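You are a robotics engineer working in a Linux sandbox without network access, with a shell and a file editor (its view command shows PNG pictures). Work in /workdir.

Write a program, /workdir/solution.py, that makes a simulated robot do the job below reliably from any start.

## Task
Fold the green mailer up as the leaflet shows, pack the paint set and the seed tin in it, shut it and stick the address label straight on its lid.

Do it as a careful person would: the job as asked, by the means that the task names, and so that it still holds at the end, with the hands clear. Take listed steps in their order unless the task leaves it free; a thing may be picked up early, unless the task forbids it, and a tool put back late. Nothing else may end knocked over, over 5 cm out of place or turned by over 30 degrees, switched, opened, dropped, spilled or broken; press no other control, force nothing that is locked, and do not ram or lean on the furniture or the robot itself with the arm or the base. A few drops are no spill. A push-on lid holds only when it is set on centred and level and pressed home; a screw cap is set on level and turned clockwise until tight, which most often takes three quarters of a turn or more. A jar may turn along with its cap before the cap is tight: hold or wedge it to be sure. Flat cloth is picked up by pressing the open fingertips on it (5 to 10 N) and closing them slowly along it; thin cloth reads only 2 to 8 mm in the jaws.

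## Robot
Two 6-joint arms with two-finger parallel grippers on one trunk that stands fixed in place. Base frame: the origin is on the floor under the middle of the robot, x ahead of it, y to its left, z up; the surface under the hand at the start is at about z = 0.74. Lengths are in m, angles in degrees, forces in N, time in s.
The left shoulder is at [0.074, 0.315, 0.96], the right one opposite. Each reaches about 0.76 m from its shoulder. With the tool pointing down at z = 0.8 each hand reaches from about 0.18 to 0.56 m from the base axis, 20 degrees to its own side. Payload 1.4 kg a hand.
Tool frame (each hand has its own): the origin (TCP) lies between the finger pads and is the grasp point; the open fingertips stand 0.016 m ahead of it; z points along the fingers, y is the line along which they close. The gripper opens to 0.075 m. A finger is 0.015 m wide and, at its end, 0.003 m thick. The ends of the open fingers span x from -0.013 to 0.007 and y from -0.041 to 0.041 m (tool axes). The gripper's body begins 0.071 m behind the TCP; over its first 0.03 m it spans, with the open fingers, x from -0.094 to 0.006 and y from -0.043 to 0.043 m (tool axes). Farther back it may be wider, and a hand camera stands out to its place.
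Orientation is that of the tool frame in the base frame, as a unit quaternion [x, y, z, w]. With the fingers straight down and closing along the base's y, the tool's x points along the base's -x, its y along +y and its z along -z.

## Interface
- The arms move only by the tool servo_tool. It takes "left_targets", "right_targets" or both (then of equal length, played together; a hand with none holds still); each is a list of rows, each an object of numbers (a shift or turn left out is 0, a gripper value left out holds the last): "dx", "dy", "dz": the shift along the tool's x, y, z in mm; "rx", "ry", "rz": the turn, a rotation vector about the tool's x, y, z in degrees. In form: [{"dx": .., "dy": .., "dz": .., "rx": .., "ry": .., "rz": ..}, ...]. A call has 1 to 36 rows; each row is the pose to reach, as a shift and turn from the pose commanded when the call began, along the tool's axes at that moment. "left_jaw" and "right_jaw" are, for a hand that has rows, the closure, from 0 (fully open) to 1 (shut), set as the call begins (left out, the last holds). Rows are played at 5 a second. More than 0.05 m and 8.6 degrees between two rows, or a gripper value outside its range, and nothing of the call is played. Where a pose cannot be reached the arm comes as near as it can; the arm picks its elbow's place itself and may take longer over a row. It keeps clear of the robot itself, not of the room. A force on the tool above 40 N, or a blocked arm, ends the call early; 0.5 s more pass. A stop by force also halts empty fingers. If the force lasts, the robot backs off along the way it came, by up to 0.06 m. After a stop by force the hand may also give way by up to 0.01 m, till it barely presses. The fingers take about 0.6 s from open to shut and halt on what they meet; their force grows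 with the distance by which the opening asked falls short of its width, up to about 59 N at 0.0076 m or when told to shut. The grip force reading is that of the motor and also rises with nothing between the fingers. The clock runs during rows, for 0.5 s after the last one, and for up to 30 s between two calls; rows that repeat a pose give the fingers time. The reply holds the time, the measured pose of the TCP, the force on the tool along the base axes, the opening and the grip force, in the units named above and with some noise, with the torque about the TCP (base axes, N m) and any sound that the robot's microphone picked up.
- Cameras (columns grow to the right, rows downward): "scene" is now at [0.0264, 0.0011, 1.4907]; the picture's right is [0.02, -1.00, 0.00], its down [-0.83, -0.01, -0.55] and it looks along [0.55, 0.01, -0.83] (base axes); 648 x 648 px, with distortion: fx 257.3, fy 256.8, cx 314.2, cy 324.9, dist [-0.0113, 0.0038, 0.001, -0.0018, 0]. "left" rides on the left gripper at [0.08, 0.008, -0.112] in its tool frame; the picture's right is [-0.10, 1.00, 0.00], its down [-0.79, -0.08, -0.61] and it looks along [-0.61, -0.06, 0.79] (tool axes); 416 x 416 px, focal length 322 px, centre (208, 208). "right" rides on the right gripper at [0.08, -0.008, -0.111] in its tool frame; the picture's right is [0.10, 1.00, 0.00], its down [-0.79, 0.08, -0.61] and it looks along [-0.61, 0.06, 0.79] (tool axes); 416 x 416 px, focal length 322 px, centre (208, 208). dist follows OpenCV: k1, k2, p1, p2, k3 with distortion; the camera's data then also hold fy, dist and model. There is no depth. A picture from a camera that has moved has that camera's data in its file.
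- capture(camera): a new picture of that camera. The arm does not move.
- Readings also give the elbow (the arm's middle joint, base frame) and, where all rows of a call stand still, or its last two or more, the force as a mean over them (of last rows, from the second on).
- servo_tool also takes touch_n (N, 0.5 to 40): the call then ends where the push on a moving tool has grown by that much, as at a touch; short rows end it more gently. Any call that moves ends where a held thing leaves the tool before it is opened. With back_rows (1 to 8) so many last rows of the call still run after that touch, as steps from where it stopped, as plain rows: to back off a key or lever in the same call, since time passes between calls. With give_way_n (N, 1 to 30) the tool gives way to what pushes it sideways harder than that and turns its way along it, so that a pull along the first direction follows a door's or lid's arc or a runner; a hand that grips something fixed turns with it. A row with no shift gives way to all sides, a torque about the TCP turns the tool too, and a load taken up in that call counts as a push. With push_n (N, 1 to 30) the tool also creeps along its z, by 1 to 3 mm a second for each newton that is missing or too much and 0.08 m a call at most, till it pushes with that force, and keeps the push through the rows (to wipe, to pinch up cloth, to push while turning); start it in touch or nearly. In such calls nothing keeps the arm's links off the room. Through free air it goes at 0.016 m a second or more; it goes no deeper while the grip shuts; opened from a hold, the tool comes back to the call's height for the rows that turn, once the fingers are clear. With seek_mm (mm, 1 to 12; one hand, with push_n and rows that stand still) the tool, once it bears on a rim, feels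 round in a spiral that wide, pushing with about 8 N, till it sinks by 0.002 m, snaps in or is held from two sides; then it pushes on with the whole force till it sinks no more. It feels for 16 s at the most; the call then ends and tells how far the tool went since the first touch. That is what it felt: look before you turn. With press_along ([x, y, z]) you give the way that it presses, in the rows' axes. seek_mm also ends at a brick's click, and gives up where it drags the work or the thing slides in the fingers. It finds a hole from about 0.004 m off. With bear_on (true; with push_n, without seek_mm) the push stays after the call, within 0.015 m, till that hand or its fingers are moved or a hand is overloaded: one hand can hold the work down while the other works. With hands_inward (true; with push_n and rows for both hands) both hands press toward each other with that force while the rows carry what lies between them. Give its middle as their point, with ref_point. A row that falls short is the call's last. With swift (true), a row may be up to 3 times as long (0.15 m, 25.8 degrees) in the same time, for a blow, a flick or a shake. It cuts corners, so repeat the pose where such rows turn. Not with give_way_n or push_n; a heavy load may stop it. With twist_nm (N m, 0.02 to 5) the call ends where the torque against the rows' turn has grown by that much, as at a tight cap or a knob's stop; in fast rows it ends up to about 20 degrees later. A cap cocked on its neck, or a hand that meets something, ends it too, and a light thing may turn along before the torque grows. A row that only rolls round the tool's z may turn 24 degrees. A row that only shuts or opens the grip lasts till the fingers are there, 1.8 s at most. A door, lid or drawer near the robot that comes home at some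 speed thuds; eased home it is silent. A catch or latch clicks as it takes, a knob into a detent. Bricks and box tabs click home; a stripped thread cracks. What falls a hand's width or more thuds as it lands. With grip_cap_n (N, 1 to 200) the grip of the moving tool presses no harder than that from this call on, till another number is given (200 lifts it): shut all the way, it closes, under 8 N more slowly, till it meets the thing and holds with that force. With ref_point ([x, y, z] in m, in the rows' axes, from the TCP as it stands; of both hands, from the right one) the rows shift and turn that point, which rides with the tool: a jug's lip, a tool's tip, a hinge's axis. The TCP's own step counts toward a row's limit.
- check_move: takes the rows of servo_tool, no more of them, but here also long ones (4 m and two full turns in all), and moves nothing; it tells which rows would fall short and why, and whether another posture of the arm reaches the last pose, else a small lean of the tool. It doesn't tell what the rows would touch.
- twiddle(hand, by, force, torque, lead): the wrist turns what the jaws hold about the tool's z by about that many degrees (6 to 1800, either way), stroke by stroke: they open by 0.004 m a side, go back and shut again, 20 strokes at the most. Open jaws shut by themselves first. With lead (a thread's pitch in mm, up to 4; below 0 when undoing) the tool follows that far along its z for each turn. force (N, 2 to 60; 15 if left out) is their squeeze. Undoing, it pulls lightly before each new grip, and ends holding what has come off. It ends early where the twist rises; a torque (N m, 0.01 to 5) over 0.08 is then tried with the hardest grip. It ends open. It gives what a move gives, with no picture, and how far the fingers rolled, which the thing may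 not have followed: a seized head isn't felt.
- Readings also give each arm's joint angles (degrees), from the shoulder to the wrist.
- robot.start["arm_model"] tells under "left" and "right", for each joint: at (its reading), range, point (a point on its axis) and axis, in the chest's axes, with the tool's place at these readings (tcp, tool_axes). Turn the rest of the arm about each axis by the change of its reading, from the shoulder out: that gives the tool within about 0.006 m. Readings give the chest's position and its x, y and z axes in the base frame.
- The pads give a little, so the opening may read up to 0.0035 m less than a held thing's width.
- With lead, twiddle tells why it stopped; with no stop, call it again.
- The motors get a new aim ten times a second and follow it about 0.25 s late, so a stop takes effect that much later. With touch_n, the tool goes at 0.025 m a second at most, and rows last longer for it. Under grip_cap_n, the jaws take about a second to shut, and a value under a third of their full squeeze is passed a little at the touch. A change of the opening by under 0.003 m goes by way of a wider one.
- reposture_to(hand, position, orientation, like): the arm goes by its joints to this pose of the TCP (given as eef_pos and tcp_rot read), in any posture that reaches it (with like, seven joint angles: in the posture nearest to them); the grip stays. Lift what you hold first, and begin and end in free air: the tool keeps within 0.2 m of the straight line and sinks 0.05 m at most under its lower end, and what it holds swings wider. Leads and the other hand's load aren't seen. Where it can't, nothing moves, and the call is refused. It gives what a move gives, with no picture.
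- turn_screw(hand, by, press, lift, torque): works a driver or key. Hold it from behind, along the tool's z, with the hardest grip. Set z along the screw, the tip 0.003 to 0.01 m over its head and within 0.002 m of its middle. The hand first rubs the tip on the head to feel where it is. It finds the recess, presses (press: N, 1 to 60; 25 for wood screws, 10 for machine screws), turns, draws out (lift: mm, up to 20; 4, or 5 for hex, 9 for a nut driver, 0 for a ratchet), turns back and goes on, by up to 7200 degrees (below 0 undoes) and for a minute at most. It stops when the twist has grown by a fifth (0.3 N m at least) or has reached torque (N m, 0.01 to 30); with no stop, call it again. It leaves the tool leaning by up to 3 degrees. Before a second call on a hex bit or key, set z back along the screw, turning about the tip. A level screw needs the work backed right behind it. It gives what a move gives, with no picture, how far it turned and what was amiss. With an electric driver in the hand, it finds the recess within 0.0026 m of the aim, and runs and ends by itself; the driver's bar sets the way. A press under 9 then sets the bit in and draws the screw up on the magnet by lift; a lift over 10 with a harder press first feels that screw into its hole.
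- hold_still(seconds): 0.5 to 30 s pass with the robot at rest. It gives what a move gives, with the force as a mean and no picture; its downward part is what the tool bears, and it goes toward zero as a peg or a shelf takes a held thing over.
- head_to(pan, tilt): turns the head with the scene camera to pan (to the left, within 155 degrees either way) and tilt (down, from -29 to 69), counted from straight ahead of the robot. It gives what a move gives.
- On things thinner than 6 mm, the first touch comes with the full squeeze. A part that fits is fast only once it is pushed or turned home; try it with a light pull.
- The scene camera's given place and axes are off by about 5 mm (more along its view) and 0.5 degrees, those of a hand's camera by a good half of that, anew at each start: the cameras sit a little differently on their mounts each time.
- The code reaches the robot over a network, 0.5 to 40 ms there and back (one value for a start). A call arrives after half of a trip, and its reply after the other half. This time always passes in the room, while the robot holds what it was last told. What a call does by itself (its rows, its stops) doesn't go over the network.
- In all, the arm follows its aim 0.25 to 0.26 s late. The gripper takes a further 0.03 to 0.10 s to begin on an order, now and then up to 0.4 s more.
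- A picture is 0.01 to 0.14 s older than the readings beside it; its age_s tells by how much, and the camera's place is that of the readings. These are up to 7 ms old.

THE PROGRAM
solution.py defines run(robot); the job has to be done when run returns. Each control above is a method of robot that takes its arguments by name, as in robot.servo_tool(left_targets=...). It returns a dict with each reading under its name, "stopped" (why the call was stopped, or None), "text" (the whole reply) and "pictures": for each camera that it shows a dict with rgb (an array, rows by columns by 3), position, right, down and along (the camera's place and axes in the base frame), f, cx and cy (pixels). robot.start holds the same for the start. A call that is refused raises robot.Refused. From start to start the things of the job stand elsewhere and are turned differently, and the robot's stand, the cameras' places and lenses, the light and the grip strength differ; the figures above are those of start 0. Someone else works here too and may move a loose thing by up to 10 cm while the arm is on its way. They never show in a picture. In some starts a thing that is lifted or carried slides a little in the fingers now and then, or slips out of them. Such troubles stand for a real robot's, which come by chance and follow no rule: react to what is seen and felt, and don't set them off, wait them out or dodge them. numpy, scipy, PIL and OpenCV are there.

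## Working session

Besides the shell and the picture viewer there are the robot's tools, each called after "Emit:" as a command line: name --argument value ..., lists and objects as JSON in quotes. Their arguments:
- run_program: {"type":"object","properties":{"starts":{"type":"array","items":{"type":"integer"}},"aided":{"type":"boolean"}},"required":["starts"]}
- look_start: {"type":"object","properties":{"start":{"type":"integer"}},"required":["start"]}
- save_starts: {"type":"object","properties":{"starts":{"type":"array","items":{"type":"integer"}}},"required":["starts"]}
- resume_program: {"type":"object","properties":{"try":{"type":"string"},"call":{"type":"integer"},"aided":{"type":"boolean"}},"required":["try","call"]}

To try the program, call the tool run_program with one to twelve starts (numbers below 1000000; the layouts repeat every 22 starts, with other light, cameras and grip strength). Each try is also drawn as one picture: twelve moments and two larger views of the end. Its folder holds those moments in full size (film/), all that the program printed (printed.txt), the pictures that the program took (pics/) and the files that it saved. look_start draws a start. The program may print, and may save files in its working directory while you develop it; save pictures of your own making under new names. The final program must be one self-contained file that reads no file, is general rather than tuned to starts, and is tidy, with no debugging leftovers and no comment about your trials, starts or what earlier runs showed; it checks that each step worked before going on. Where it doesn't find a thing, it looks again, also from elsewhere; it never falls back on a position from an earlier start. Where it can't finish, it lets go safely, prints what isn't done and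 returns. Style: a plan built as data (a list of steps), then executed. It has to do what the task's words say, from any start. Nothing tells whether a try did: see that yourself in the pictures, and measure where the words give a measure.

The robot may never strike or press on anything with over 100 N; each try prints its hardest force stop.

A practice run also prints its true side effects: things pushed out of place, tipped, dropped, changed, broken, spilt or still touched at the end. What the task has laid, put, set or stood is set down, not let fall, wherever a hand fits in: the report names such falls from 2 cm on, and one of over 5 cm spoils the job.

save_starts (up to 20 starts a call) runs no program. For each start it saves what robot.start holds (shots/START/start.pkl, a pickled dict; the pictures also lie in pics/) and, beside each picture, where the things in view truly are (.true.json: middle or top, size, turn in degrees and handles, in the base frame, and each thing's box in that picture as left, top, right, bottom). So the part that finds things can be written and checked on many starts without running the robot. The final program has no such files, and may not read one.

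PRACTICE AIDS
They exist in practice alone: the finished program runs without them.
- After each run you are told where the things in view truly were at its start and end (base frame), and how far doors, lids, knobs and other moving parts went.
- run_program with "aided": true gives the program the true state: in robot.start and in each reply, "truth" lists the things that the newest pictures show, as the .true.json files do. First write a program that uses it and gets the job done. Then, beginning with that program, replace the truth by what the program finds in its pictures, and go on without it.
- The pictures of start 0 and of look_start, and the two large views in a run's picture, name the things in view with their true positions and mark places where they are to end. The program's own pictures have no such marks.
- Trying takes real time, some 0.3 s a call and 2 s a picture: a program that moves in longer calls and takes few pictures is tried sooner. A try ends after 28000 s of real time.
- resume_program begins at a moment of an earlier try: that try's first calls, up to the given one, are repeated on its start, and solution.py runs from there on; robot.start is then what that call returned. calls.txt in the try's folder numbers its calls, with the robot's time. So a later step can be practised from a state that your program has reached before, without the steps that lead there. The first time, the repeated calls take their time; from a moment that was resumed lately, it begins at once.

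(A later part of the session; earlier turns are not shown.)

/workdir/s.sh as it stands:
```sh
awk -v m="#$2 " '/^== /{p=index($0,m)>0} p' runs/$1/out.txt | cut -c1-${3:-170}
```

```bash
cd /workdir; cat src/a_base.py src/c_things.py src/g_slide.py src/j_label.py
```

```text
"""Folds the green mailer, packs the paint set and the seed tin, shuts the lid and labels it.

Lengths are in m and poses are 4 x 4 matrices in the base frame, unless a name or a comment says
otherwise. Places on the mailer are in mm: x to its right, y towards its lid, z up from the table.
"""
import re
from collections import Counter, namedtuple
from contextlib import suppress
from copy import copy
from functools import cached_property, partial
from itertools import combinations

import cv2
import numpy as np
from scipy.ndimage import grey_erosion, map_coordinates, uniform_filter1d
from scipy.spatial.transform import Rotation

TABLE = 0.74
HANDS = ('left', 'right')
OTHER = {'left': 'right', 'right': 'left'}
SIDE = {'left': -1, 'right': 1}          # along the mailer's x
MM = 0.001
UP = np.array([0, 0, 1.0])
RANDOM = np.random.default_rng(0)


class Trouble(Exception):
    """A step did not go as planned."""


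def perform(action):
    """An action is a generator: it plans and yields the plan's strain; only when resumed does it move."""
    for _ in action:
        pass


# ------------------------------------------------------------------------------------- geometry

def unit(v):
    v = np.asarray(v, float)
    return v / np.maximum(np.linalg.norm(v, axis=-1, keepdims=True), 1e-12)


def cos_sin(degrees):
    return np.cos(np.radians(degrees)), np.sin(np.radians(degrees))


def wrap(degrees, period=360):
    return (degrees + period / 2) % period - period / 2


def shift(*xyz):
    xyz = np.asarray(xyz[0] if len(xyz) == 1 else xyz, float)
    pose = np.tile(np.eye(4), xyz.shape[:-1] + (1, 1))
    pose[..., :3, 3] = xyz
    return pose


def turn(axis, degrees):
    i, j = {'x': (1, 2), 'y': (2, 0), 'z': (0, 1)}[axis]
    c, s = cos_sin(degrees)
    pose = np.tile(np.eye(4), np.shape(c) + (1, 1))
    pose[..., i, i], pose[..., i, j], pose[..., j, i], pose[..., j, j] = c, -s, s, c
    return pose


def rigid(move, rotation_vector):
    pose = shift(move)
    pose[:3, :3] = cv2.Rodrigues(np.radians(np.asarray(rotation_vector, float)))[0]
    return pose


def rotation_vector(pose):
    return Rotation.from_matrix(pose[..., :3, :3]).as_rotvec(degrees=True)


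def inverse(pose):
    return np.linalg.inv(pose)


def apply(pose, points):
    points = np.asarray(points, float)
    if points.ndim == 1:
        return pose[..., :3, :3] @ points + pose[..., :3, 3]
    return points @ np.swapaxes(pose[..., :3, :3], -1, -2) + pose[..., None, :3, 3]


def between(a, b, share, pivot=(0, 0, 0)):
    """Poses on the way from a to b, with the pivot (given in their frame) on a straight line."""
    share = np.asarray(share, float)[:, None]
    poses = shift(apply(a, pivot) * (1 - share) + apply(b, pivot) * share)
    poses[:, :3, :3] = a[:3, :3] @ Rotation.from_rotvec(
        share * rotation_vector(inverse(a) @ b), degrees=True).as_matrix()
    return poses @ shift(-np.asarray(pivot, float))


def above(pose, millimetres):
    return shift(0, 0, millimetres * MM) @ pose


def yaw_of(pose):
    return np.degrees(np.arctan2(pose[1, 0], pose[0, 0]))


class Block(namedtuple('Block', 'pose size')):
    @property
    def top(self):
        return self.pose[:3, 3] + self.size[2] / 2 * UP

    def distance(self, points):
        beyond = np.abs(apply(inverse(self.pose), points)) - np.asarray(self.size) / 2
        return np.linalg.norm(np.maximum(beyond, 0), axis=-1) + np.minimum(beyond.max(-1), 0)


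# ----------------------------------------------------------------------------------------- arms

class Arm:
    """Kinematics and shape of one arm. Joint angles are in degrees and alike for both arms.

    `error` holds what the motors' readings miss: 6 joint offsets, the shift (mm) and tilt of the
    arm's foot, the shift (mm) and turn of the hand's camera, and 4 joints' sag per N m."""

    AXES = (2, 1, 1, 1, 0, 2)
    LOW = np.array([-140, -80, 22, -85, -85, -114])
    HIGH = np.array([140, 112, 170, 85, 85, 114])
    STIFFNESS = np.radians([80, 80, 80, 10, 10, 10])        # N m a degree, of the motors
    GIVE = np.array([0.15, 0.06, 0.07, 0.5, 0.6, 0.5])      # degrees an N m, beyond the motors
    FRICTION = np.array([0.13, 0.38, 0.22, 0.15, 0.12, 0.15])   # degrees by which a joint lags
    SPREAD = np.array([2.5] * 6 + [10, 10, 5, 0.7, 0.7] + [2.5] * 3 + [0.5] * 3 + [0.1, 0.1, 0.3, 0.3])
    # Balls (x, y, z, radius in mm, tool frame) that fill one shut finger and the gripper's body.
    FINGER = np.array([(0, 1.5, 12, 3), (-3, 2, 3, 5), (-8, 2.5, -9, 7), (-14, 4, -24, 10),
                       (-8, 6, -46, 8), (-30, 6, -42, 11), (-52, 6, -52, 10)])
    BODY = np.array([(x, y, -82, 14) for x in (-6, -82) for y in (-32, -11, 11, 32)] +
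                    [(-44, -18, -85, 27), (-44, 18, -85, 27), (-44, 0, -125, 34), (15, 0, -121, 9),
                     (40, 0, -121, 9), (62, 0, -121, 10), (87, 0, -121, 23), (-44, 0, -170, 38),
                     (-88, 0, -112, 20), (-78, 0, -60, 17)])

    def __init__(self, hand):
        self.foot = shift(0.06, -0.3 * SIDE[hand], 0.96)
        self.error = np.zeros(len(self.SPREAD))
        self.load = []                   # balls that fill what the hand carries

    def links(self, q):
        q = np.moveaxis(np.asarray(q, float), -1, 0)
        frames = [self.foot @ turn('z', q[0])]
        frames.append(frames[-1] @ shift(0.02, 0, 0) @ turn('y', q[1]))
        frames.append(frames[-1] @ shift(0, 0, 0.264) @ turn('y', q[2]))
        frames.append(frames[-1] @ shift(-0.06, 0, 0.245) @ turn('y', q[3]))
        frames.append(frames[-1] @ shift(0, 0, 0.074) @ turn('x', q[4]))
        frames.append(frames[-1] @ turn('z', q[5]))
        frames.append(frames[-1] @ shift(0.044, 0, 0.1663))
        return frames

    def read_pose(self, q):
        return self.links(q)[-1]

    def read_joints(self, pose):
        """Joint angles at which the motors read this pose; NaN where it is too far away."""
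        wrist = apply(pose, (-0.044, 0, -0.1663)) - self.foot[:3, 3]
        swing = np.degrees(np.arctan2(wrist[..., 1], wrist[..., 0]))
        m = turn('z', -swing) @ pose
        pitch = np.arctan2(m[..., 0, 2], m[..., 2, 2]) % (2 * np.pi)
        out = np.hypot(wrist[..., 0], wrist[..., 1]) - 0.02 - 0.074 * np.sin(pitch)
        up = wrist[..., 2] - 0.074 * np.cos(pitch)
        upper, fore = 0.264, np.hypot(0.06, 0.245)
        with np.errstate(invalid='ignore'):
            bend = np.arccos((out ** 2 + up ** 2 - upper ** 2 - fore ** 2) / (2 * upper * fore))
        shoulder = np.arctan2(out, up) - np.arctan2(fore * np.sin(bend), upper + fore * np.cos(bend))
        elbow = bend + np.arctan2(0.06, 0.245)
        rest = (shoulder, elbow, pitch - shoulder - elbow, -np.arcsin(np.clip(m[..., 1, 2], -1, 1)),
                np.arctan2(m[..., 1, 0], m[..., 1, 1]))
        return np.stack([swing] + [np.degrees(a) for a in rest], -1)

    @staticmethod
    def levers(frames, point):
        """Torque on each joint for a unit force at the point: (..., 6, 3)."""
        return np.stack([np.cross(f[..., :3, axis], point - f[..., :3, 3])
                         for f, axis in zip(frames, Arm.AXES)], -2)

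    def joint_error(self, q, error):
        frames = self.links(q)
        weight = -self.levers(frames, apply(frames[5], (0, 0, 0.04)))[..., 2] * [0, 22, 18, 11, 9, 0]
        return error[:6] + weight * (self.GIVE + np.r_[0, error[17:21], 0])

    def foot_error(self, error):
        return self.foot @ rigid(error[6:9] * MM, [*error[9:11], 0]) @ inverse(self.foot)

    def pose(self, q, error=None):
        """Where the tool truly is when the motors read q."""
        error = self.error if error is None else error
        return self.foot_error(error) @ self.read_pose(q + self.joint_error(q, error))

    def joints(self, pose):
        q = self.read_joints(inverse(self.foot_error(self.error)) @ pose)
        return q - self.joint_error(q, self.error)

    def slack(self, q):
        """Degrees to the nearest end of a joint's range."""
        return np.nan_to_num(np.minimum(q - self.LOW, self.HIGH - q).min(-1), nan=-90)

    def lead(self, q, force):
        """How far the command must lie beyond q for the fingertips to push with this force."""
        frames = self.links(q)
        torque = (self.levers(frames, apply(frames[-1], (0, 0, 0.012))) * np.asarray(force)[..., None, :]).sum(-1)
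        return torque * (1 / self.STIFFNESS + self.GIVE)

    def push(self, q, command):
        """The force with which the fingertips push, from how far the joints trail their command."""
        frames = self.links(q)
        weight = 1 / np.array([0.4, 0.6, 0.6, 0.07, 0.07, 0.07])
        levers = self.levers(frames, apply(frames[-1], (0, 0, 0.012)))
        return np.linalg.lstsq(levers * weight[:, None], (command - q) * self.STIFFNESS * weight, rcond=None)[0]

    def haste(self, q, step):
        """The force that the motors would read if their aim jumped by this step."""
        frames = self.links(q)
        axes = [frame[:3, axis] for frame, axis in zip(frames, self.AXES)]
        return np.linalg.norm(np.linalg.solve(np.c_[self.levers(frames, frames[-1][:3, 3]), axes],
                                              step * self.STIFFNESS)[:3])

    def balls(self, q, opening, whole=False):
        """Centres and radii of balls that fill the arm, whole or up to its elbow: fingers in pairs from their tips, then the rest."""
        frames = self.links(q + self.joint_error(q, self.error))
        finger = self.FINGER + [0, opening / 2, 0, 0]
        hand = np.vstack([np.stack([finger, finger * [1, -1, 1, 1]], 1).reshape(-1, 4), self.BODY, *self.load]) * MM
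        wrist = np.array([(-0.072, 0, 0.075, 0.042), (-0.05, 0, 0.03, 0.036), (0, 0, 0, 0.048)])
        fore = np.array([(-0.06, 0, z, 0.038) for z in (0.2, 0.15, 0.1, 0.05)] + [(0, 0, 0, 0.055)])
        upper = np.array([(0, 0, z, 0.036) for z in (0.18, 0.13, 0.08)])
        parts = [(frames[6], hand), (frames[3], wrist), (frames[2], fore)] + [(frames[1], upper)] * whole
        foot = self.foot_error(self.error)
        return (np.concatenate([apply(foot @ f, b[:, :3]) for f, b in parts], -2),
                np.concatenate([b[:, 3] for _, b in parts]))


# --------------------------------------------------------------------------------------- mailer

CARD = 2.8
FRONT, BACK, FLAP = 'front wall', 'back wall', 'tuck flap'
Panel = namedtuple('Panel', 'parent hinge outline sides')


def make_panels():
    """Each panel's parent, hinge frame (x along the crease, y into the panel) and flat outline."""
    def both(half):
        return half + [(-x, y) for x, y in half[::-1]]

    ear = [(90, 58.7), (137, 58.7), (142.2, 63), (142.2, 102.5), (118, 115.7), (90, 117.4)]
    wing = [(82, 122), (100, 127.5), (113, 136.7), (126, 151.5), (136, 169.5), (136, 204), (82, 223)]
    rows = [('base', None, 0, 0, 0, both([(93.1, -56.5), (93.1, 56.5)])),
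            ('front wall', 'base', 0, -56.5, 180, both([(90, -119.5), (90, -56.5)])),
            ('back wall', 'base', 0, 56.5, 0, both([(90, 56.5), (90, 119.6)])),
            ('lid', 'back wall', 0, 119.6, 0, both([(82, 119.6), (82, 229)])),
            ('tuck flap', 'lid', 0, 229, 0, both([(77, 229), (77, 268), (71, 280), (59, 285.3)]))]
    for side, s in SIDE.items():
        for name, parent, x, y, outline in (
                ('front ear', 'front wall', 90, -88, [(x, -y) for x, y in ear]),
                ('back ear', 'back wall', 90, 88, ear),
                ('outer wall', 'base', 93.1, 0, [(93.1, -57.7), (156.4, -57.7), (156.4, 57.7), (93.1, 57.7)]),
                ('wall top', side + ' outer wall', 156.4, 0, [(156.4, -53.4), (163, -53.3), (163, 53.3), (156.4, 53.4)]),
                ('inner wall', side + ' wall top', 163, 0, [(163, -53.3), (225.6, -51.3), (225.6, 51.3), (163, 53.3)]),
                ('lid wing', 'lid', 82, 187, wing)):
            rows.append((f'{side} {name}', parent, s * x, y, -90 * s, [(s * x, y) for x, y in outline]))
    panels = {}
    for name, parent, x, y, heading, outline in rows:
        hinge = shift(x * MM, y * MM, CARD / 2 * MM) @ turn('z', heading)
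        corners = apply(inverse(hinge), np.c_[outline, np.full(len(outline), CARD / 2)] * MM)
        if cv2.contourArea(corners[:, :2].astype(np.float32), True) < 0:
            corners = corners[::-1]
        normals = np.cross(unit(np.roll(corners, -1, 0) - corners), (0, 0, 1))
        panels[name] = Panel(parent, hinge, corners, np.resize(np.c_[normals, (corners * normals).sum(1)], (8, 4)))
    return panels


PANELS = make_panels()
STEP_TO = {name: inverse(PANELS[p.parent].hinge) @ p.hinge for name, p in PANELS.items() if p.parent}


class Mailer(dict):
    """The mailer's state: 'x', 'y' (mm, base frame), 'yaw', each crease's angle by its panel (an inner
    wall's counts from its outer wall), and 'rear', the angle by which its base stands up from the front crease."""

    def __missing__(self, key):
        return 0.0

    def changed(self, changes):
        return Mailer({**self, **changes})

    @property
    def pose(self):
        return shift(self['x'] * MM, self['y'] * MM, TABLE) @ turn('z', self['yaw'])

    def at(self, *xyz):
        """The mailer's frame, moved to a place given in mm."""
        return self.pose @ shift(np.array(xyz, float) * MM)

    def frames(self):
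        """Each panel's frame: x along its crease, y towards its far edge, z out of its inner face."""
        pivot = PANELS['front wall'].hinge
        frames = {'base': self.pose @ pivot @ turn('x', -self['rear']) @ inverse(pivot) @ PANELS['base'].hinge}
        angles = [self[name] - self[PANELS[name].parent] * ('inner' in name) for name in STEP_TO]
        for (name, step), fold in zip(STEP_TO.items(), turn('x', angles)):
            frames[name] = frames[PANELS[name].parent] @ step @ fold
        return frames

    def stack(self):
        return np.array(list(self.frames().values()))

    def distance(self, points, skip=()):
        nearest = np.full(points.shape[:-1], np.inf)
        for name, frame in self.frames().items():
            if name not in skip:
                local = apply(inverse(frame), points)
                nearest = np.minimum(nearest, np.hypot(np.maximum(outside(name, local), 0), local[..., 2]))
        return nearest - CARD / 2 * MM


def outside(name, local):
    """How far points, given in a panel's frame, lie beyond its outline."""
    sides = PANELS[name].sides
    return (local @ sides[:, :3].T - sides[:, 3]).max(-1)


# ------------------------------------------------------------------------- things on the table

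PAINTS, TIN, LABEL, BOARD, FEEDER = 'paint set', 'seed tin', 'label', 'board', 'feeder'
GIFTS = (TIN, PAINTS)
SIZES = {name: np.array(size) * MM for name, size in {
    PAINTS: (90, 34, 18), TIN: (50, 50, 18), LABEL: (50, 76, 0), BOARD: (130, 180, 9), FEEDER: (120, 118, 75)}.items()}


def rectangle(length, width):
    return np.array([(1, 1, 0), (-1, 1, 0), (-1, -1, 0), (1, -1, 0)]) * (length / 2, width / 2, 0)

< truncated lines 334-454 >
...]) // 5) for key in 'xy']
    room = np.stack([np.min([free[np.ix_(rows + i, columns + j)] for i, j in np.round(turned / 5).astype(int)], 0)
                     for turned in points], -1)
    return room, np.broadcast_to((PLACES['x'][:, None, None] + points[..., 0].mean(1)) * MM - cell.table_edge, room.shape)


def chart(cell, goal):
    """A function that gives, from any state of the mailer, its states on the roomiest way to the goal."""
    def index(mailer):
        return np.array([np.abs(wrap(values - mailer[key], 360 if key == 'yaw' else 1e4)).argmin() for key, values in PLACES.items()])

    room, footing = clearances(cell)
    toll = 3 * lack(room, 0.01, 0.035) + 30 * lack(room, -0.003, 0.008) + 10 * lack(footing, 0.04, 0.08)
    toll[[0, -1]] = toll[:, [0, -1]] = 1e6
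    moves = np.indices((3, 3, 3)).reshape(3, -1).T - 1
    lengths = np.linalg.norm(moves * (1, 1, 1.5), axis=1)
    to_go, last = np.full(toll.shape, 1e12), None
    to_go[tuple(index(goal))] = 0
    while not np.array_equal(to_go, last):
        last, to_go = to_go, np.minimum(to_go, grey_erosion(to_go, structure=-lengths.reshape(3, 3, 3), mode='wrap') + toll)

    def path_from(start):
        trail = [index(start)]
        while to_go[tuple(trail[-1] % toll.shape)] > 0:
            ahead = to_go[tuple(((trail[-1] + moves) % toll.shape).T)]
            trail.append(trail[-1] + moves[(ahead + np.where(lengths, lengths, np.inf)).argmin()])
        path = np.array([[values[0] + i * (values[1] - values[0]) for i, values in zip(place, PLACES.values())] for place in trail], float)
        ends = [(mailer['x'], mailer['y'], near[2] + wrap(mailer['yaw'] - near[2])) for mailer, near in ((start, path[0]), (goal, path[-1]))]
        path = uniform_filter1d(np.vstack([[ends[0]] * 2, path[1:-1], [ends[1]] * 2]), 3, axis=0, mode='nearest')
        return [start.changed(dict(zip(PLACES, place))) for place in path]

    return path_from


def towing_strain(cell, hand, poses, mailer):
    arm = cell.arms[hand]
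    return (strain(cell, hand, poses, -6 * UP, [mailer], skip=cell.locked) + lack(arm.slack(arm.joints(above(poses, 40))), 4, 14)
            + lack(apply(poses, TIP)[:, 0] - cell.table_edge, 0.02, 0.04))


def worth_of(cell, hand, grips, path):
    """How far along the path, and how easily, the hand can keep each grip (a pose in the mailer's frame)."""
    costs = np.array([towing_strain(cell, hand, state.pose @ grips, state) for state in path])
    return (np.cumprod(costs < 1.2, 0) * (1 - costs / 3))[3:].sum(0)


def choose_pinch(cell, path, sides):
    """The grip of one hand on a finished side of the box that takes it farthest along the path."""
    options = []
    for side in sides:
        grips = np.array([shift(SIDE[side] * 90 * MM, 0, 56 * MM) @ turn('z', roll) @ DOWN @ turn('y', -tilt)
                          for roll in (90, -90) for tilt in (20, 10, 30, 40, 50)])
        for hand in HANDS:
            options += zip(worth_of(cell, hand, grips, path), [{hand: Way(grip, -1.5 * UP, 36)} for grip in grips])
    return max(options, key=lambda option: option[0])


def choose_fingertips(cell, path):
    """The grips in which both hands' fingertips, pressed on the card, take it farthest along the path."""
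    mailer, middle, options = cell.mailer, path[len(path) // 3].pose, []
    spots = SLIDING_SPOTS[mailer.distance(apply(mailer.pose, SLIDING_SPOTS)) < 3 * MM]
    for hand in HANDS:
        x, y, _ = (spots - apply(inverse(middle), cell.arms[hand].foot[:3, 3])).T
        grips = np.vstack([shift(spots) @ turn('z', np.degrees(np.arctan2(y, x))) @ turn('x', SIDE[hand] * lean) @ DOWN
                           @ turn('y', -tilt) @ shift(0, 0, -16 * MM) for lean in (0, 15) for tilt in range(10, 51, 10)])
        options.append(list(zip(worth_of(cell, hand, grips, path), grips)))
    pairs = [(min(a_worth, b_worth) * np.interp(np.linalg.norm((a - b)[:2, 3]), (0.08, 0.18, 0.35), (0, 0.3, 1)), dict(zip(HANDS, (a, b))))
             for a_worth, a in options[0] for b_worth, b in options[1]]
    best, poses = (0, {}), np.array([state.pose for state in path])
    for worth, grips in sorted(pairs, key=lambda pair: -pair[0]):
        if worth <= best[0]:
            break
        apart = cell.apart({hand: cell.arms[hand].joints(poses @ grips[hand]) for hand in HANDS}, dict.fromkeys(HANDS, 0))
        best = max(best, (worth * np.cumprod(~(apart < 0.025)).mean(), grips), key=lambda pair: pair[0])
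    return best[0], {hand: Way(grip, -6 * UP) for hand, grip in best[1].items()}


def choose_flanks(cell, path):
    """The grips in which the hands, with the box between them, take it farthest along the path."""
    worths, grips = [], {}
    for hand, s in SIDE.items():
        attitudes = ATTITUDES[(s * ATTITUDES[:, 0, 2] < -0.6) & (ATTITUDES[:, 2, 2] < -0.5)]
        poses = shift(s * 97 * MM, 0, 35 * MM) @ attitudes @ shift(-TIP)
        worth = worth_of(cell, hand, poses, path)
        worths.append(worth.max())
        grips[hand] = Way(poses[worth.argmax()], np.array([-5 * s, 0, 0]))
    return min(worths), grips


def miss(mailer, goal):
    """How far the mailer is from its goal; under 1 it has arrived."""
    return np.maximum(np.hypot(goal['x'] - mailer['x'], goal['y'] - mailer['y']) / 10, abs(wrap(goal['yaw'] - mailer['yaw'])) / 4)


def sidestep(cell, start, ahead):
    """Four states on that part of a move which comes nearest to its end without grazing anything."""
    def cost(states):
        points = np.array([placed(state.stack(), RIM_PANEL, RIM_POINT) for state in states])
        room = min(block.distance(points).min() for block in cell.blocks.values())
        return lack(room, 0.003, 0.008) + 2 * miss(states[-1], ahead) / (miss(start, ahead) + 0.1)

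    return min(([start.changed({key: start[key] + share * (ahead[key] - start[key]) for key in keys})
                 for share in (0.25, 0.5, 0.75, 1)] for count in (2, 1) for keys in combinations(PLACES, count)), key=cost)


def tow(cell, grips, path_from, caught):
    """Takes the mailer along its path, looking after each short move, for as long as the grips (ways
    in the mailer's frame) last. Where it has `caught` on something, it begins with a sidestep."""
    def force(hand):
        return cell.mailer.pose[:3, :3] @ grips[hand].force

    def clear(hand, pose):
        return shift(-unit(force(hand)) * (24 + grips[hand].opening / 2) * MM) @ pose

    poses = {hand: cell.mailer.pose @ grip.pose for hand, grip in grips.items()}
    for hand, pose in poses.items():
        cell.travel(hand, clear(hand, pose), grips[hand].opening)
    cell.move({hand: [pose] for hand, pose in poses.items()}, speed=0.04)
    cell.move({hand: [Way(pose, force(hand))] * 3 for hand, pose in poses.items()}, jaws=dict.fromkeys(grips, 0), grip_cap_n=40)
    slips = dict.fromkeys(grips, np.zeros(3))
    for count in range(15):
        path = path_from(cell.mailer)
        halfway, ahead = sidestep(cell, path[0], path[3])[1::2] if caught and not count else path[2:4]
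        poses = {hand: ahead.pose @ shift(slips[hand]) @ grip.pose for hand, grip in grips.items()}
        joints = {**cell.aim, **{hand: cell.arms[hand].joints(pose) for hand, pose in poses.items()}}
        worst = max(towing_strain(cell, hand, pose[None], ahead)[0] for hand, pose in poses.items())
        if count and (miss(cell.mailer, path[-1]) < 0.6 or worst > 1.5 or cell.apart(joints) < 0.02
                      or max(map(np.linalg.norm, slips.values())) > 0.04):
            break
        forces = {hand: force(hand) - 0.45 * force(hand)[2] * unit(apply(pose, TIP) - apply(cell.aimed(hand), TIP))
                  for hand, pose in poses.items()}
        try:
            cell.move({hand: [Way(cell.aimed(hand), forces[hand]), Way(poses[hand], forces[hand])] for hand in grips})
        except Trouble:
            break
        cell.mailer = fit_mailer([cell.look('scene')], halfway, [])
        slips = {hand: apply(inverse(cell.mailer.pose) @ poses[hand], TIP) - apply(grip.pose, TIP) for hand, grip in grips.items()}
    cell.move({hand: [cell.pose(hand)] * 2 + [clear(hand, cell.pose(hand))] for hand in grips},
              jaws={hand: grip.opening for hand, grip in grips.items()})


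def slide(cell, goal):
    """Slides the mailer over the table to the goal, or as near to it as it will go."""
    path_from, left = chart(cell, goal), [np.inf] * 2
    sides = [side for side in SIDE if side + ' inner wall' in cell.locked]
    while miss(cell.mailer, goal) > 1:
        path = path_from(cell.mailer)
        worth, grips = choose_pinch(cell, path[:30], sides) if sides else choose_fingertips(cell, path[:12])
        if cell.mailer['lid'] > 30 or len(sides) > 1 and not worth:
            worth, grips = choose_flanks(cell, path[:12])
        if not worth or len(path) >= min(left[:-1]):
            return
        tow(cell, grips, path_from, len(path) >= left[-1])
        left.append(len(path))
        cell.mailer = fit_mailer([cell.look('scene')], cell.mailer, [])


# ------------------------------------------------------------------------------------ labelling

LABEL_PLACE = np.array([20, 2, 64])      # of its middle, on the shut box
DROOP = 5                                # degrees by which it hangs from the fingers


def pinch(label, pitch, slant, roll):
    """The tool's pose with the label's near end between the fingertips, which slope down by `pitch`."""
    return (label @ shift(0, -32 * MM, 0) @ turn('x', -pitch) @ turn('z', slant)
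            @ turn('x', -90) @ turn('z', roll) @ shift(0, 0, -8 * MM))


def laid(mailer, slope, back=0, height=0):
    """For `pinch`: the label with its far edge at its place on the lid and its near end up by `slope`."""
    return (mailer.at(*LABEL_PLACE + (0, 36 - back, height)) @ turn('x', -slope) @ shift(0, -70 * MM, 0)
            @ turn('x', slope) @ shift(0, 32 * MM, 0))


def plan_labelling(cell, hand):
    """The ways to the label's jutting end, the (pitch, slant, roll) with which it is laid, and the worst strain."""
    label, mailer, plans = cell.blocks[LABEL].pose, cell.mailer, []
    for grip in [(slant, roll) for slant in range(-50, 51, 10) for roll in (0, 180)]:
        picks = [[Way(pinch(label @ shift(0, y * MM, z * MM), pitch, *grip), opening=36) for y, z in ((-35, 18), (0, 7), (6, 70))]
                 for pitch in (25, 20, 30, 15, 35)]
        pick, pick_cost = best_ways(cell, hand, picks, [mailer] * 3, skip=(LABEL, FEEDER))
        for pitch in (30, 35, 40):
            lay = [Way(pinch(laid(mailer, *stage), pitch, *grip), opening=10) for stage in ((pitch + 5, 0, 30), (10,), (10, 35))]
            cost = max(pick_cost, best_ways(cell, hand, [lay], [mailer] * 3)[1])
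            plans.append((pick, (pitch, *grip), cost + (grip[0] / 80) ** 2 + (pitch - 30) / 50))
    return min(plans, key=lambda plan: plan[2])


def locate_label(cell, hand):
    yield 0
    near = cell.blocks[LABEL].top
    things = look_for(cell, hand, near, lambda view: find_label(view, near, 0.12))
    if not things:
        look_round(cell, bool)
        raise Trouble('the label is not on its feeder')
    cell.blocks.update(things)
    cell.found.add(LABEL)


def slip_of_label(cell, hand, held):
    """How the label has moved in the fingers (tool frame), as the other hand sees it; None if it does not."""
    plane = cell.pose(hand) @ held

    def find(view):
        view.pose = inverse(plane) @ view.pose
        return find_thing(view, LABEL, (0, 0, 0), 0.03)

    if seen := look_for(cell, OTHER[hand], plane[:3, 3], find):
        return held @ shift(seen.top) @ turn('z', wrap(yaw_of(seen.pose), 180)) @ inverse(held)
    return None


def stick_label(cell, hand):
    """Peels the label off and lays it down from its far edge on. The other hand holds it there
    while the fingers leave its glue."""
    (near, astride, peeled), (pitch, *grip), worst = plan_labelling(cell, hand)
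    mailer, other = cell.mailer, OTHER[hand]
    over, *down, away = [pinch(laid(mailer, *stage), pitch, *grip)
                         for stage in ((pitch + 5, 0, 30), (pitch + 5,), (25,), (16,), (10,), (10, 35))]
    clear = above(away, 8) @ shift(0, 0, -0.02)

    def plan_dab():
        return plan_hold(cell, other, [LABEL_PLACE + (0, 24, 0)], -3 * UP, [mailer],
                         [Way(pose, opening=10) for pose in (down[-1], away, clear @ shift(0, 0, -0.01))])

    yield max(worst, plan_dab()[1])
    cell.travel(hand, near.pose, near.opening)
    confirm(cell, hand, LABEL)
    on_feeder = cell.blocks.pop(LABEL)
    try:
        cell.move({hand: [astride] * 2}, speed=0.03)
        cell.set_jaws(hand, 0, 8, grip_cap_n=60)
        cell.taken_from[hand] = astride
        cell.move({hand: [peeled]}, speed=0.02)
        held = inverse(pinch(np.eye(4), -DROOP, *grip))
        cell.arms[hand].load = [(*point / MM, 14) for point in apply(held, rectangle(0.04, 0.04) + (0, 0.012, 0))]
        cell.travel(hand, over)
        slip = slip_of_label(cell, hand, held)
        if slip is None:
            raise Trouble('the label is not in the fingers')
    except Trouble:
        cell.blocks[LABEL] = on_feeder
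        raise
    over, *down, away, clear = np.array([over, *down, away, clear]) @ inverse(slip)
    cell.taken_from[hand] = Way(down[-1], opening=10)
    cell.arms[hand].load = []
    cell.move({hand: [over, *down]}, speed=0.02)
    press(cell, other, plan_dab()[0])
    cell.release(hand, 10)
    with suppress(Trouble):
        for pose in (away, clear):
            cell.move({hand: [pose]}, speed=0.02)
    unpress(cell, other)


def label_on_lid(cell, hand):
    """The label's pose in the mailer's frame."""
    place = cell.mailer.at(*LABEL_PLACE)[:3, 3]
    label = look_for(cell, hand, place, lambda view: find_thing(view, LABEL, place, 0.08))
    if not label:
        raise Trouble('the label is not on the lid')
    return inverse(cell.mailer.pose) @ label.pose


def plan_dabs(cell, label):
    """The hand that best dabs the label (given in the mailer's frame) down all over, its ways and its strain."""
    spots = apply(label, [(x * MM, y * MM, 0) for x, onward in ((0, 1), (16, -1), (-16, 1)) for y in np.linspace(31, -31, 6) * onward])
    attitudes = ATTITUDES[np.argsort(ATTITUDES[:, 2, 2])[:1200]]
    options = [[Way(pose, -5 * UP) for pose in poses]
               for poses in zip(*[reach_for(Touch(cell.mailer, None, spot / MM), attitudes)[0] for spot in spots])]
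    return min(((hand, *best_ways(cell, hand, options, [cell.mailer] * len(spots))) for hand in HANDS), key=lambda plan: plan[2])


def press_label(cell):
    hand, _, worst = plan_dabs(cell, shift(LABEL_PLACE * MM))
    yield worst
    hand, dabs, _ = plan_dabs(cell, label_on_lid(cell, hand))
    cell.travel(hand, above(dabs[0].pose, 20), 0)
    cell.move({hand: [way for dab in dabs for way in (*[above(dab.pose, 8)] * 2, dab, dab, above(dab.pose, 8))]})
    unpress(cell, hand)
    if abs(wrap(yaw_of(label_on_lid(cell, hand)), 180)) > 8:
        raise Trouble('the label is askew')
```

```bash
cd /workdir; cat dev/st.py; cat w.sh f.sh; cat dev/lb.py; cat dev/pv.py; ls runs | tail -14
```

```text
import sys,glob
sys.argv=['x'];exec(open('/workdir/dev/vis.py').read());exec(open('/workdir/dev/common.py').read())
def load(run,name):
    cell=Cell.__new__(Cell);cell.__dict__.update(rich(eval(open(sorted(glob.glob(f'/workdir/runs/{run}*'),key=len)[0]+f'/mark_{name}.txt').read(),dict(nan=np.nan))[1]));return cell
# troubles only
for d in runs/$1*; do echo "### ${d#runs/}"; sh v.sh $d/out.txt 2000 | grep -v calibrate | grep 'While\|FAILED\|GAVE\|Error\|ALL DONE\|RETRY' | sed 's/While trying to [^:]*:/!!/g' | cut -c1-${2:-300} | head -${3:-4}; done
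r=$1; shift; while [ -n "$1" ]; do echo "### $1 $2"; sh s.sh ${r}_start$1 $2 ${W:-200} | sed 's/^[0-9]* #[0-9]* *//;s/\.follow //' | grep -v 'unpress [rl].*w0 *$\|^=='; shift; shift; done
import sys;A=sys.argv[1:]
exec(open('/workdir/dev/st.py').read())
from PIL import Image
import os,re
rows=[]
for run in A:
    r='runs/'+run;t=open(r+'/out.txt').read();M=[(int(n),s) for n,s in re.findall(r'== \d+s #(\d+) (.*)',t)]
    cell=load(run,M[3][0]);top=cell.blocks[LABEL].top
    P=pickle.load(open(r+'/views.pkl','rb'));F=sorted([f for f in os.listdir(f'{r}/pics') if f.endswith('png')],key=lambda f:int(f.split('_')[0]));F=F[len(F)-len(P):]
    ims=[]
    for (n0,s),(n,_) in zip(M,M[1:]):
        C=[(f,p) for f,p in zip(F,P) if p['cam']=='scene' and n0<p['n']<=n]
        if not C: continue
        f,p=C[-1];im=np.array(Image.open(f'{r}/pics/{f}').convert('RGB'));p['picture']['rgb']=im;x,y=(mk(p).project(top)-30).astype(int)
        im=cv2.resize(im[y:y+60,x:x+60],(110,110),interpolation=cv2.INTER_CUBIC);cv2.putText(im,f'{n0} {s[:12]}',(1,10),0,0.35,(255,0,0));ims.append(im)
    ims=(ims+[ims[0]*0]*30)[:30];rows+=[np.hstack(ims[:15]),np.hstack(ims[15:])]
Image.fromarray(np.vstack(rows)).save('tmp/a.png')
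import sys,pickle,re,os,json,numpy as np
from PIL import Image
ims=[]
for a in sys.argv[1:]:
    run,lo,hi,*cam=a.split(':');P=pickle.load(open(f'runs/{run}/views.pkl','rb'))
    F=sorted([f for f in os.listdir(f'runs/{run}/pics') if f.endswith('png')],key=lambda f:int(f.split('_')[0]));F=F[len(F)-len(P):]
    for f,p in zip(F,P):
        if int(lo)<=p['n']<=int(hi) and (not cam or p['cam'][0] in cam[0]):
            im=Image.open(f'runs/{run}/pics/{f}').convert('RGB');print(f,end=' ')
            if 'scene' in f: im=im.crop((240,240,420,420))
            ims.append(np.array(im.resize((360,360),Image.LANCZOS)))
while len(ims)%4: ims.append(ims[0]*0)
Image.fromarray(np.vstack([np.hstack(ims[i:i+4]) for i in range(0,len(ims),4)])).save('tmp/a.png')
093_start42
093_start43
094_start45
094_start46
094_start47
094_start49
094_start51
094_start52
094_start54
094_start55
094_start56
094_start58
094_start60
094_start61
```

```bash
cd /workdir; sed -n 10,117p src/c_things.py; sed -n 1,25p src/g_slide.py; W=170 sh f.sh 094 49 1063 51 525 | cut -c1-170
```

```text
def rectangle(length, width):
    return np.array([(1, 1, 0), (-1, 1, 0), (-1, -1, 0), (1, -1, 0)]) * (length / 2, width / 2, 0)


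def outline_of(name):
    return apply(turn('z', np.arange(0, 360, 10)), (23.5 * MM, 0, 0)) if name == TIN else rectangle(*SIZES[name][:2])


class Map:
    """A view laid flat on a level square round a point: rows along x, columns along y."""

    def __init__(self, view, centre, reach, cell):
        steps = np.arange(-reach, reach, cell)
        self.cell, self.points = cell, np.stack(np.meshgrid(steps, steps, 0, indexing='ij'), -1)[:, :, 0] + centre
        self.pixels = view.project(self.points).astype(np.float32)
        self.seen = self.of(np.ones(view.shape)) > 0.99

    def of(self, image):
        return cv2.remap(image.astype(np.float32), self.pixels, None, cv2.INTER_LINEAR)

    def rims(self, image, faint):
        """A layer that sums, over any area, to the length of its rim along which the image falls outwards."""
        disc = cv2.getStructuringElement(cv2.MORPH_ELLIPSE, (2 * round(8 * MM / self.cell) + 1,) * 2)
        unprinted = cv2.morphologyEx(self.of(image), cv2.MORPH_CLOSE, disc)
        slope = np.array(np.gradient(blurred(unprinted, 1.2 * MM / self.cell), self.cell / MM)) * grown(self.seen, -2)
        slope /= np.sqrt((slope ** 2).sum(0) + faint ** 2)
        return -(np.gradient(slope[0], axis=0) + np.gradient(slope[1], axis=1)) * self.cell

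    def find(self, layer, polygons, yaws):
        """The pose at which the polygons cover most of the layer, and how much that is."""
        half = int(np.linalg.norm(polygons, axis=-1).max() / self.cell) + 2
        layer, best = cv2.copyMakeBorder(layer.astype(np.float32), *[half] * 4, cv2.BORDER_CONSTANT), (None, -np.inf)
        for yaw in yaws:
            stencil = np.zeros((8 * half + 4,) * 2, np.float32)
            for polygon in polygons:
                corners = 4 * (apply(turn('z', yaw), polygon)[:, 1::-1] / self.cell + half) + 1.5
                cv2.fillConvexPoly(stencil, np.round(corners * 8).astype(np.int32), 1, shift=3)
            stencil = cv2.resize(stencil, None, fx=0.25, fy=0.25, interpolation=cv2.INTER_AREA)
            _, covered, _, (column, row) = cv2.minMaxLoc(cv2.matchTemplate(layer, stencil, cv2.TM_CCORR))
            if covered > best[1]:
                best = shift(self.points[row, column]) @ turn('z', yaw), covered
        return best


def find_blank(view):
    """The flat mailer, or None."""
    table, panels = Map(view, (0.5, 0, TABLE), 0.65, 4 * MM), apply(Mailer().stack(), CORNERS) * (1, 1, 0)
    pose, green = table.find(table.of(view.green) * table.cell ** 2, panels, range(-180, 180, 3))
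    if green > 0.85 * sum(cv2.contourArea(panel[:, :2].astype(np.float32)) for panel in panels):
        return Mailer(x=pose[0, 3] / MM, y=pose[1, 3] / MM, yaw=yaw_of(pose))
    return None


def find_thing(view, name, top, reach, image=None):
    """The thing whose pale top lies within reach of the point `top` and at its height, or None."""
    size, outline = SIZES[name], outline_of(name)
    if image is None:
        red, _, blue = np.moveaxis(view.rgb, -1, 0)
        image = np.log(np.minimum(blue ** 3 / (red + 1) ** 2, blue) + 40)
    pose = shift(top)
    for cell, span, yaws in ((1.5 * MM, reach, range(0, 180, 4)), (0.5 * MM, 8 * MM, np.arange(-4, 4.1, 0.5))):
        flat = Map(view, pose[:3, 3], span + np.linalg.norm(size) / 2, cell)
        pose, rim = flat.find(flat.rims(image, 0.025 if view.joints is None else 0.05), [outline],
                              [0] if name == TIN else yaw_of(pose) + np.array(yaws))
    if rim < (0.62 if name in GIFTS else 0.72) * cv2.arcLength(outline[:, :2].astype(np.float32), True):
        return None
    return Block(pose @ shift(0, 0, -size[2] / 2), size)


def find_label(view, top, reach):
    """The label and the feeder that it juts from, by name, with their y towards the feeder's back."""
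    label = find_thing(view, LABEL, top, reach)
    if label is None:
        return {}
    behind = rectangle(0.07, 0.02) + (0, 0.075, 0)
    pose = min((label.pose, label.pose @ turn('z', 180)),
               key=lambda pose: sample(view.light, view.project(apply(pose, behind)), 255).sum())
    return {LABEL: Block(pose, label.size), FEEDER: Block(pose @ shift(0, 0.046, -0.0375), SIZES[FEEDER])}


def find_surroundings(view):
    """The x of the table's near edge, and the things found on the table, by name."""
    table = Map(view, (0.5, 0, TABLE), 0.7, 2 * MM)
    x, y, _ = np.moveaxis(table.points, -1, 0)
    bare = (np.abs(y) < 0.55) & (table.of(view.green + view.hidden) < 0.5)
    middle = bare & (np.abs(x - 0.55) < 0.15)
    paleness = np.log((view.rgb[..., 2] + 10) / (view.rgb[..., 0] + 10))
    paleness -= np.median(table.of(paleness)[middle])
    bright = (view.light > 0.5 * np.median(table.of(view.light)[middle])) & ~view.green
    wood = (table.of(bright & (np.abs(paleness) < 0.15)) - 0.5) * bare * (x < 0.6)
    edge = x[np.cumsum(wood.sum(1)).argmin(), 0]

    white = grown(grown(grown(bright & (paleness > 0.15), -1), 6), -5)
    foot, length = table.find(np.gradient(table.of(white), axis=0) * table.seen * (x > 0.5) * table.cell,
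                              [rectangle(0.008, 0.42)], range(-40, 41))
    things = {'leaflet': Block(foot @ turn('y', 20) @ shift(0.05, 0, 0.14), (0.1, 0.44, 0.32)) if length > 0.3 else None}
    yellow = grown(table.of(bright & (paleness < -0.4)) * (x > edge) > 0.5, -4)
    count, patches, stats, _ = cv2.connectedComponentsWithStats(grown(yellow, 8).astype(np.uint8))
    if count > 1:
        centre, size, yaw = cv2.minAreaRect(table.points[patches == 1 + stats[1:, -1].argmax(), :2].astype(np.float32))
        things['shirt'] = Block(shift(*centre, TABLE) @ turn('z', yaw), (*size, 0.14))

    things[BOARD] = find_thing(view, BOARD, (0.5, 0, TABLE + SIZES[BOARD][2]), 0.6, 5 * paleness.clip(0.02, 0.15) * bright)
    for name in GIFTS:
        things[name] = things[BOARD] and find_thing(view, name, things[BOARD].top + SIZES[name] * UP, 0.16)
    things.update(find_label(view, (0.5, 0, TABLE + SIZES[FEEDER][2]), 0.55))
    return edge, {name: thing for name, thing in things.items() if thing}


# -------------------------------------------------------------------------------------- sliding

PLACES = {'x': np.arange(250, 631, 10), 'y': np.arange(-240, 301, 10), 'yaw': np.arange(-180, 180, 5)}
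SLIDING_SPOTS = MM * np.array([(s * x, y, CARD) for s in (1, -1) for x, y in (
    (125, 20), (125, -20), (190, 0), (50, 0), (50, -88), (50, 88), (45, 150), (45, 200), (35, 255))])


def clearances(cell):
    """For all PLACES of the mailer: how far it stays from other things, and its weight from the table's edge."""
    points = placed(cell.mailer.stack(), RIM_PANEL, RIM_POINT)[::3]
    points = apply(turn('z', PLACES['yaw']) @ inverse(cell.mailer.pose), points)[..., :2] / MM
    steps = np.arange(-600, 1000, 5)
    floor = np.stack(np.meshgrid(steps * MM, steps * MM, TABLE + 5 * MM, indexing='ij'), -1)[:, :, 0]
    free = np.min([block.distance(floor) for block in cell.blocks.values()], 0)
    rows, columns = [((PLACES[key] - steps[0]) // 5) for key in 'xy']
    room = np.stack([np.min([free[np.ix_(rows + i, columns + j)] for i, j in np.round(turned / 5).astype(int)], 0)
                     for turned in points], -1)
    return room, np.broadcast_to((PLACES['x'][:, None, None] + points[..., 0].mean(1)) * MM - cell.table_edge, room.shape)


def chart(cell, goal):
    """A function that gives, from any state of the mailer, its states on the roomiest way to the goal."""
    def index(mailer):
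### 49 1063
  strain 1.8 
.press l[-49,-3,7] e[1,-3,-1] F[-0.4,-0.1,-10.4] w0 
.roll_side r[95,-1,69] e[-2,0,4] F[-1.5,0.6,-1.5] w44 
.roll_side r[75,-5,66] e[-7,-4,2] F[0.1,-0.8,-0.2] w37 
.roll_side l[-49,-3,7] e[1,-3,-1] F[-0.5,-0.2,-10.3] w0 
.roll_side r[73,-5,59] e[-8,-4,1] F[-0.1,-0.1,-2.9] w31 
.roll_side l[-49,-3,7] e[1,-3,-1] F[-0.5,-0.2,-10.3] w0 
.roll_side r[70,-7,47] e[-7,-6,-4] F[1.5,-1.0,-1.1] w34 
.roll_side r[68,-7,33] e[-8,-6,-5] F[0.9,-0.4,-1.3] w38 
.roll_side r[67,-5,30] e[-11,-4,-2] F[0.7,-0.1,-0.7] w33 
.roll_side r[70,-4,27] e[-11,-3,1] F[0.2,0.6,-1.2] w27 
.wait l[-49,-3,7] e[1,-3,-1] F[-0.4,-0.1,-10.3] w0 r[69,-4,27] e[-11,-3,1] F[0.3,0.5,-1.2] w27 
.roll_side r[70,-3,27] e[-11,-2,1] F[0.7,0.3,0.6] w27 
.squeeze_side r[78,-2,29] e[-1,1,3] F[-0.1,0.5,-3.1] w9 
   sound 1636.8 heard: click, click
.squeeze_side r[78,-3,25] e[0,1,0] F[0.2,0.0,-7.1] w10 
.squeeze_side r[77,-1,25] e[-1,1,0] F[0.1,-0.3,0.6] w10 
.unpress r[79,-1,96] e[1,1,1] F[0.1,-0.3,0.2] w30 
  seen y=51 Rfe=99 Rbe=82 Ro=91 Rt=80 Ri=178 |
### 51 525
   way1 1.5 [lean20@60 cam@-58] J4:9 feeder#14:3 ap109 sag0
   way2 1.8 [lean50@-30 cam@-53] J3:39 label#14:-2 ap99 sag9
fold_ear strain 2.12 hold [lean30@-67 cam@-59] [-45.   0.] push [lean50@-45 cam@-68] [lean60@-39 cam@-107] [lean50@-30 cam@-140] [lean50@-45 cam@-135]
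  strain 2.1 -> slide 400 -10 -90 (24s)
.tow l[-190,-2,6] e[0,-2,1] F[0.1,0.1,-0.4] w0 r[191,-2,6] e[1,-1,1] F[-0.4,0.5,-2.0] w0 
.tow l[-191,-3,5] e[0,-2,0] F[0.2,0.1,-6.6] w0 r[192,-2,5] e[2,-1,1] F[-0.6,0.3,-7.9] w0 
.tow l[-209,-20,5] e[-1,1,1] F[-1.6,-2.2,-6.8] w0 r[175,14,6] e[4,-5,1] F[-3.1,3.3,-9.7] w0 
.tow l[-206,-18,5] e[-1,1,1] F[-1.6,-2.4,-6.7] w0 r[179,13,6] e[5,-7,1] F[-2.9,3.9,-10.0] w0 
.tow l[-197,-11,30] e[1,-1,1] F[-0.0,0.1,-0.4] w0 r[187,2,31] e[0,1,1] F[-0.2,0.1,-0.6] w0 
  tow [-191, 0] [190, -1] 2x -> 399 -12 -91
  seen x=399 y=-11 yaw=-91 |
   way1 0.9 [lean20@30 cam@-88] J4:16 feeder#14:4 ap78 sag0
   way2 1.5 [lean30@22 cam@-48] J4:22 Rw#23:-0 ap90 sag8
fold_ear strain 1.61 hold [lean20@-90 cam@-122] [-30. -18.] push [lean30@-45 cam@-94] [lean50@-45 cam@-102] [lean60@-39 cam@-132] [lean50@-60 cam@-130]
.press l[-31,-22,4] e[-1,-4,-3] F[-0.1,0.1,-14.5] w0 
r[143,80,11] e[12,0,-1] F[-2.1,-0.0,-1.0] w0 
r[139,60,22] e[8,-12,8] F[-2.5,0.7,-2.6] w0 
r[138,69,19] e[2,5,3] F[-0.9,-0.0,-1.0] w0 
r[135,49,20] e[4,5,1] F[-1.1,-0.5,0.2] w0 
r[120,30,21] e[0,0,0] F[-0.7,-0.9,0.2] w0 
r[109,21,23] e[0,-1,0] F[-1.8,0.2,-1.2] w0 
r[93,15,22] e[-2,-2,0] F[-1.6,0.7,-0.6] w0 
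r[80,16,22] e[-2,-1,1] F[-1.0,0.4,-0.3] w0 
r[66,20,22] e[-2,-2,2] F[-1.0,1.2,-0.7] w0 
r[58,33,22] e[0,4,3] F[-0.9,1.0,-0.4] w0 
.wait l[-32,-21,4] e[-2,-3,-3] F[0.1,0.0,-14.6] w0 r[57,33,22] e[-1,4,3] F[-0.1,0.7,0.1] w0 
.stroke r[119,20,18] e[2,-1,-1] F[-0.9,0.7,-0.6] w0 
  seen B=72 Rbe=81 |
```

```bash
cd /workdir; W=170 sh f.sh 094 60 825 | cut -c1-170; for r in runs/094_*; do echo $r; grep -A400 'raise the left side' $r/out.txt | grep -m1 -i "lid" | cut -c1-300; done; python3 dev/pv.py 094_start60:815:990
```

```text
### 60 825
  strain 1.0 
.press l[-54,-5,5] e[-3,-5,-2] F[0.3,0.6,-16.8] w0 
r[236,-3,7] e[-1,-2,0] F[0.3,0.1,0.1] w0 
r[209,-1,10] e[0,0,1] F[0.1,0.0,0.1] w0 
r[185,-1,36] e[0,-1,1] F[-1.8,-0.5,-0.3] w0 
r[169,1,60] e[0,2,0] F[-0.9,-0.8,0.3] w0 
r[148,0,77] e[1,0,0] F[-1.4,-0.3,0.0] w0 
r[128,3,83] e[7,3,-4] F[-5.1,0.1,-0.9] w0 
r[103,-2,75] e[9,-2,-14] F[-7.6,-0.4,-0.7] w0 
r[162,1,59] e[0,1,1] F[-0.6,0.4,-0.4] w0 
r[158,-1,48] e[0,-1,-1] F[0.7,-0.4,0.8] w0 
r[138,-3,67] e[0,-2,1] F[-1.6,0.8,-0.7] w0 
r[117,-3,76] e[1,-3,-2] F[-2.7,0.5,-0.7] w0 
r[112,0,72] e[19,0,-10] F[-10.2,1.8,-5.3] w0 
.raise_side l[-67,-3,6] e[-17,-3,-1] F[1.9,0.2,-18.1] w0 
r[110,-10,65] e[25,-10,-18] F[-11.3,4.0,-8.7] w0 
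.wait l[-75,-5,6] e[-25,-5,-2] F[2.6,0.2,-18.4] w0 r[110,-10,65] e[25,-10,-18] F[-11.0,3.8,-8.2] w0 
.raise_side r[155,-2,76] e[0,-1,-1] F[-0.5,0.7,-0.8] w0 
  seen x=405 y=-3 Rfe=87 Ro=35 Rt=32 Ri=5 |
  seen Rt=0 |
  FAILED
runs/094_start45
runs/094_start46
runs/094_start47
runs/094_start49
runs/094_start51
runs/094_start52
runs/094_start54
runs/094_start55
runs/094_start56
runs/094_start58
runs/094_start60
runs/094_start61
868_scene.png 869_left.png 870_right.png 914_scene.png 915_left.png 916_right.png 950_scene.png 951_left.png 952_right.png 963_scene.png 966_scene.png 969_scene.png 976_scene.png 977_left.png 978_right.png 1030_scene.png 1031_left.png 1032_right.png 
```

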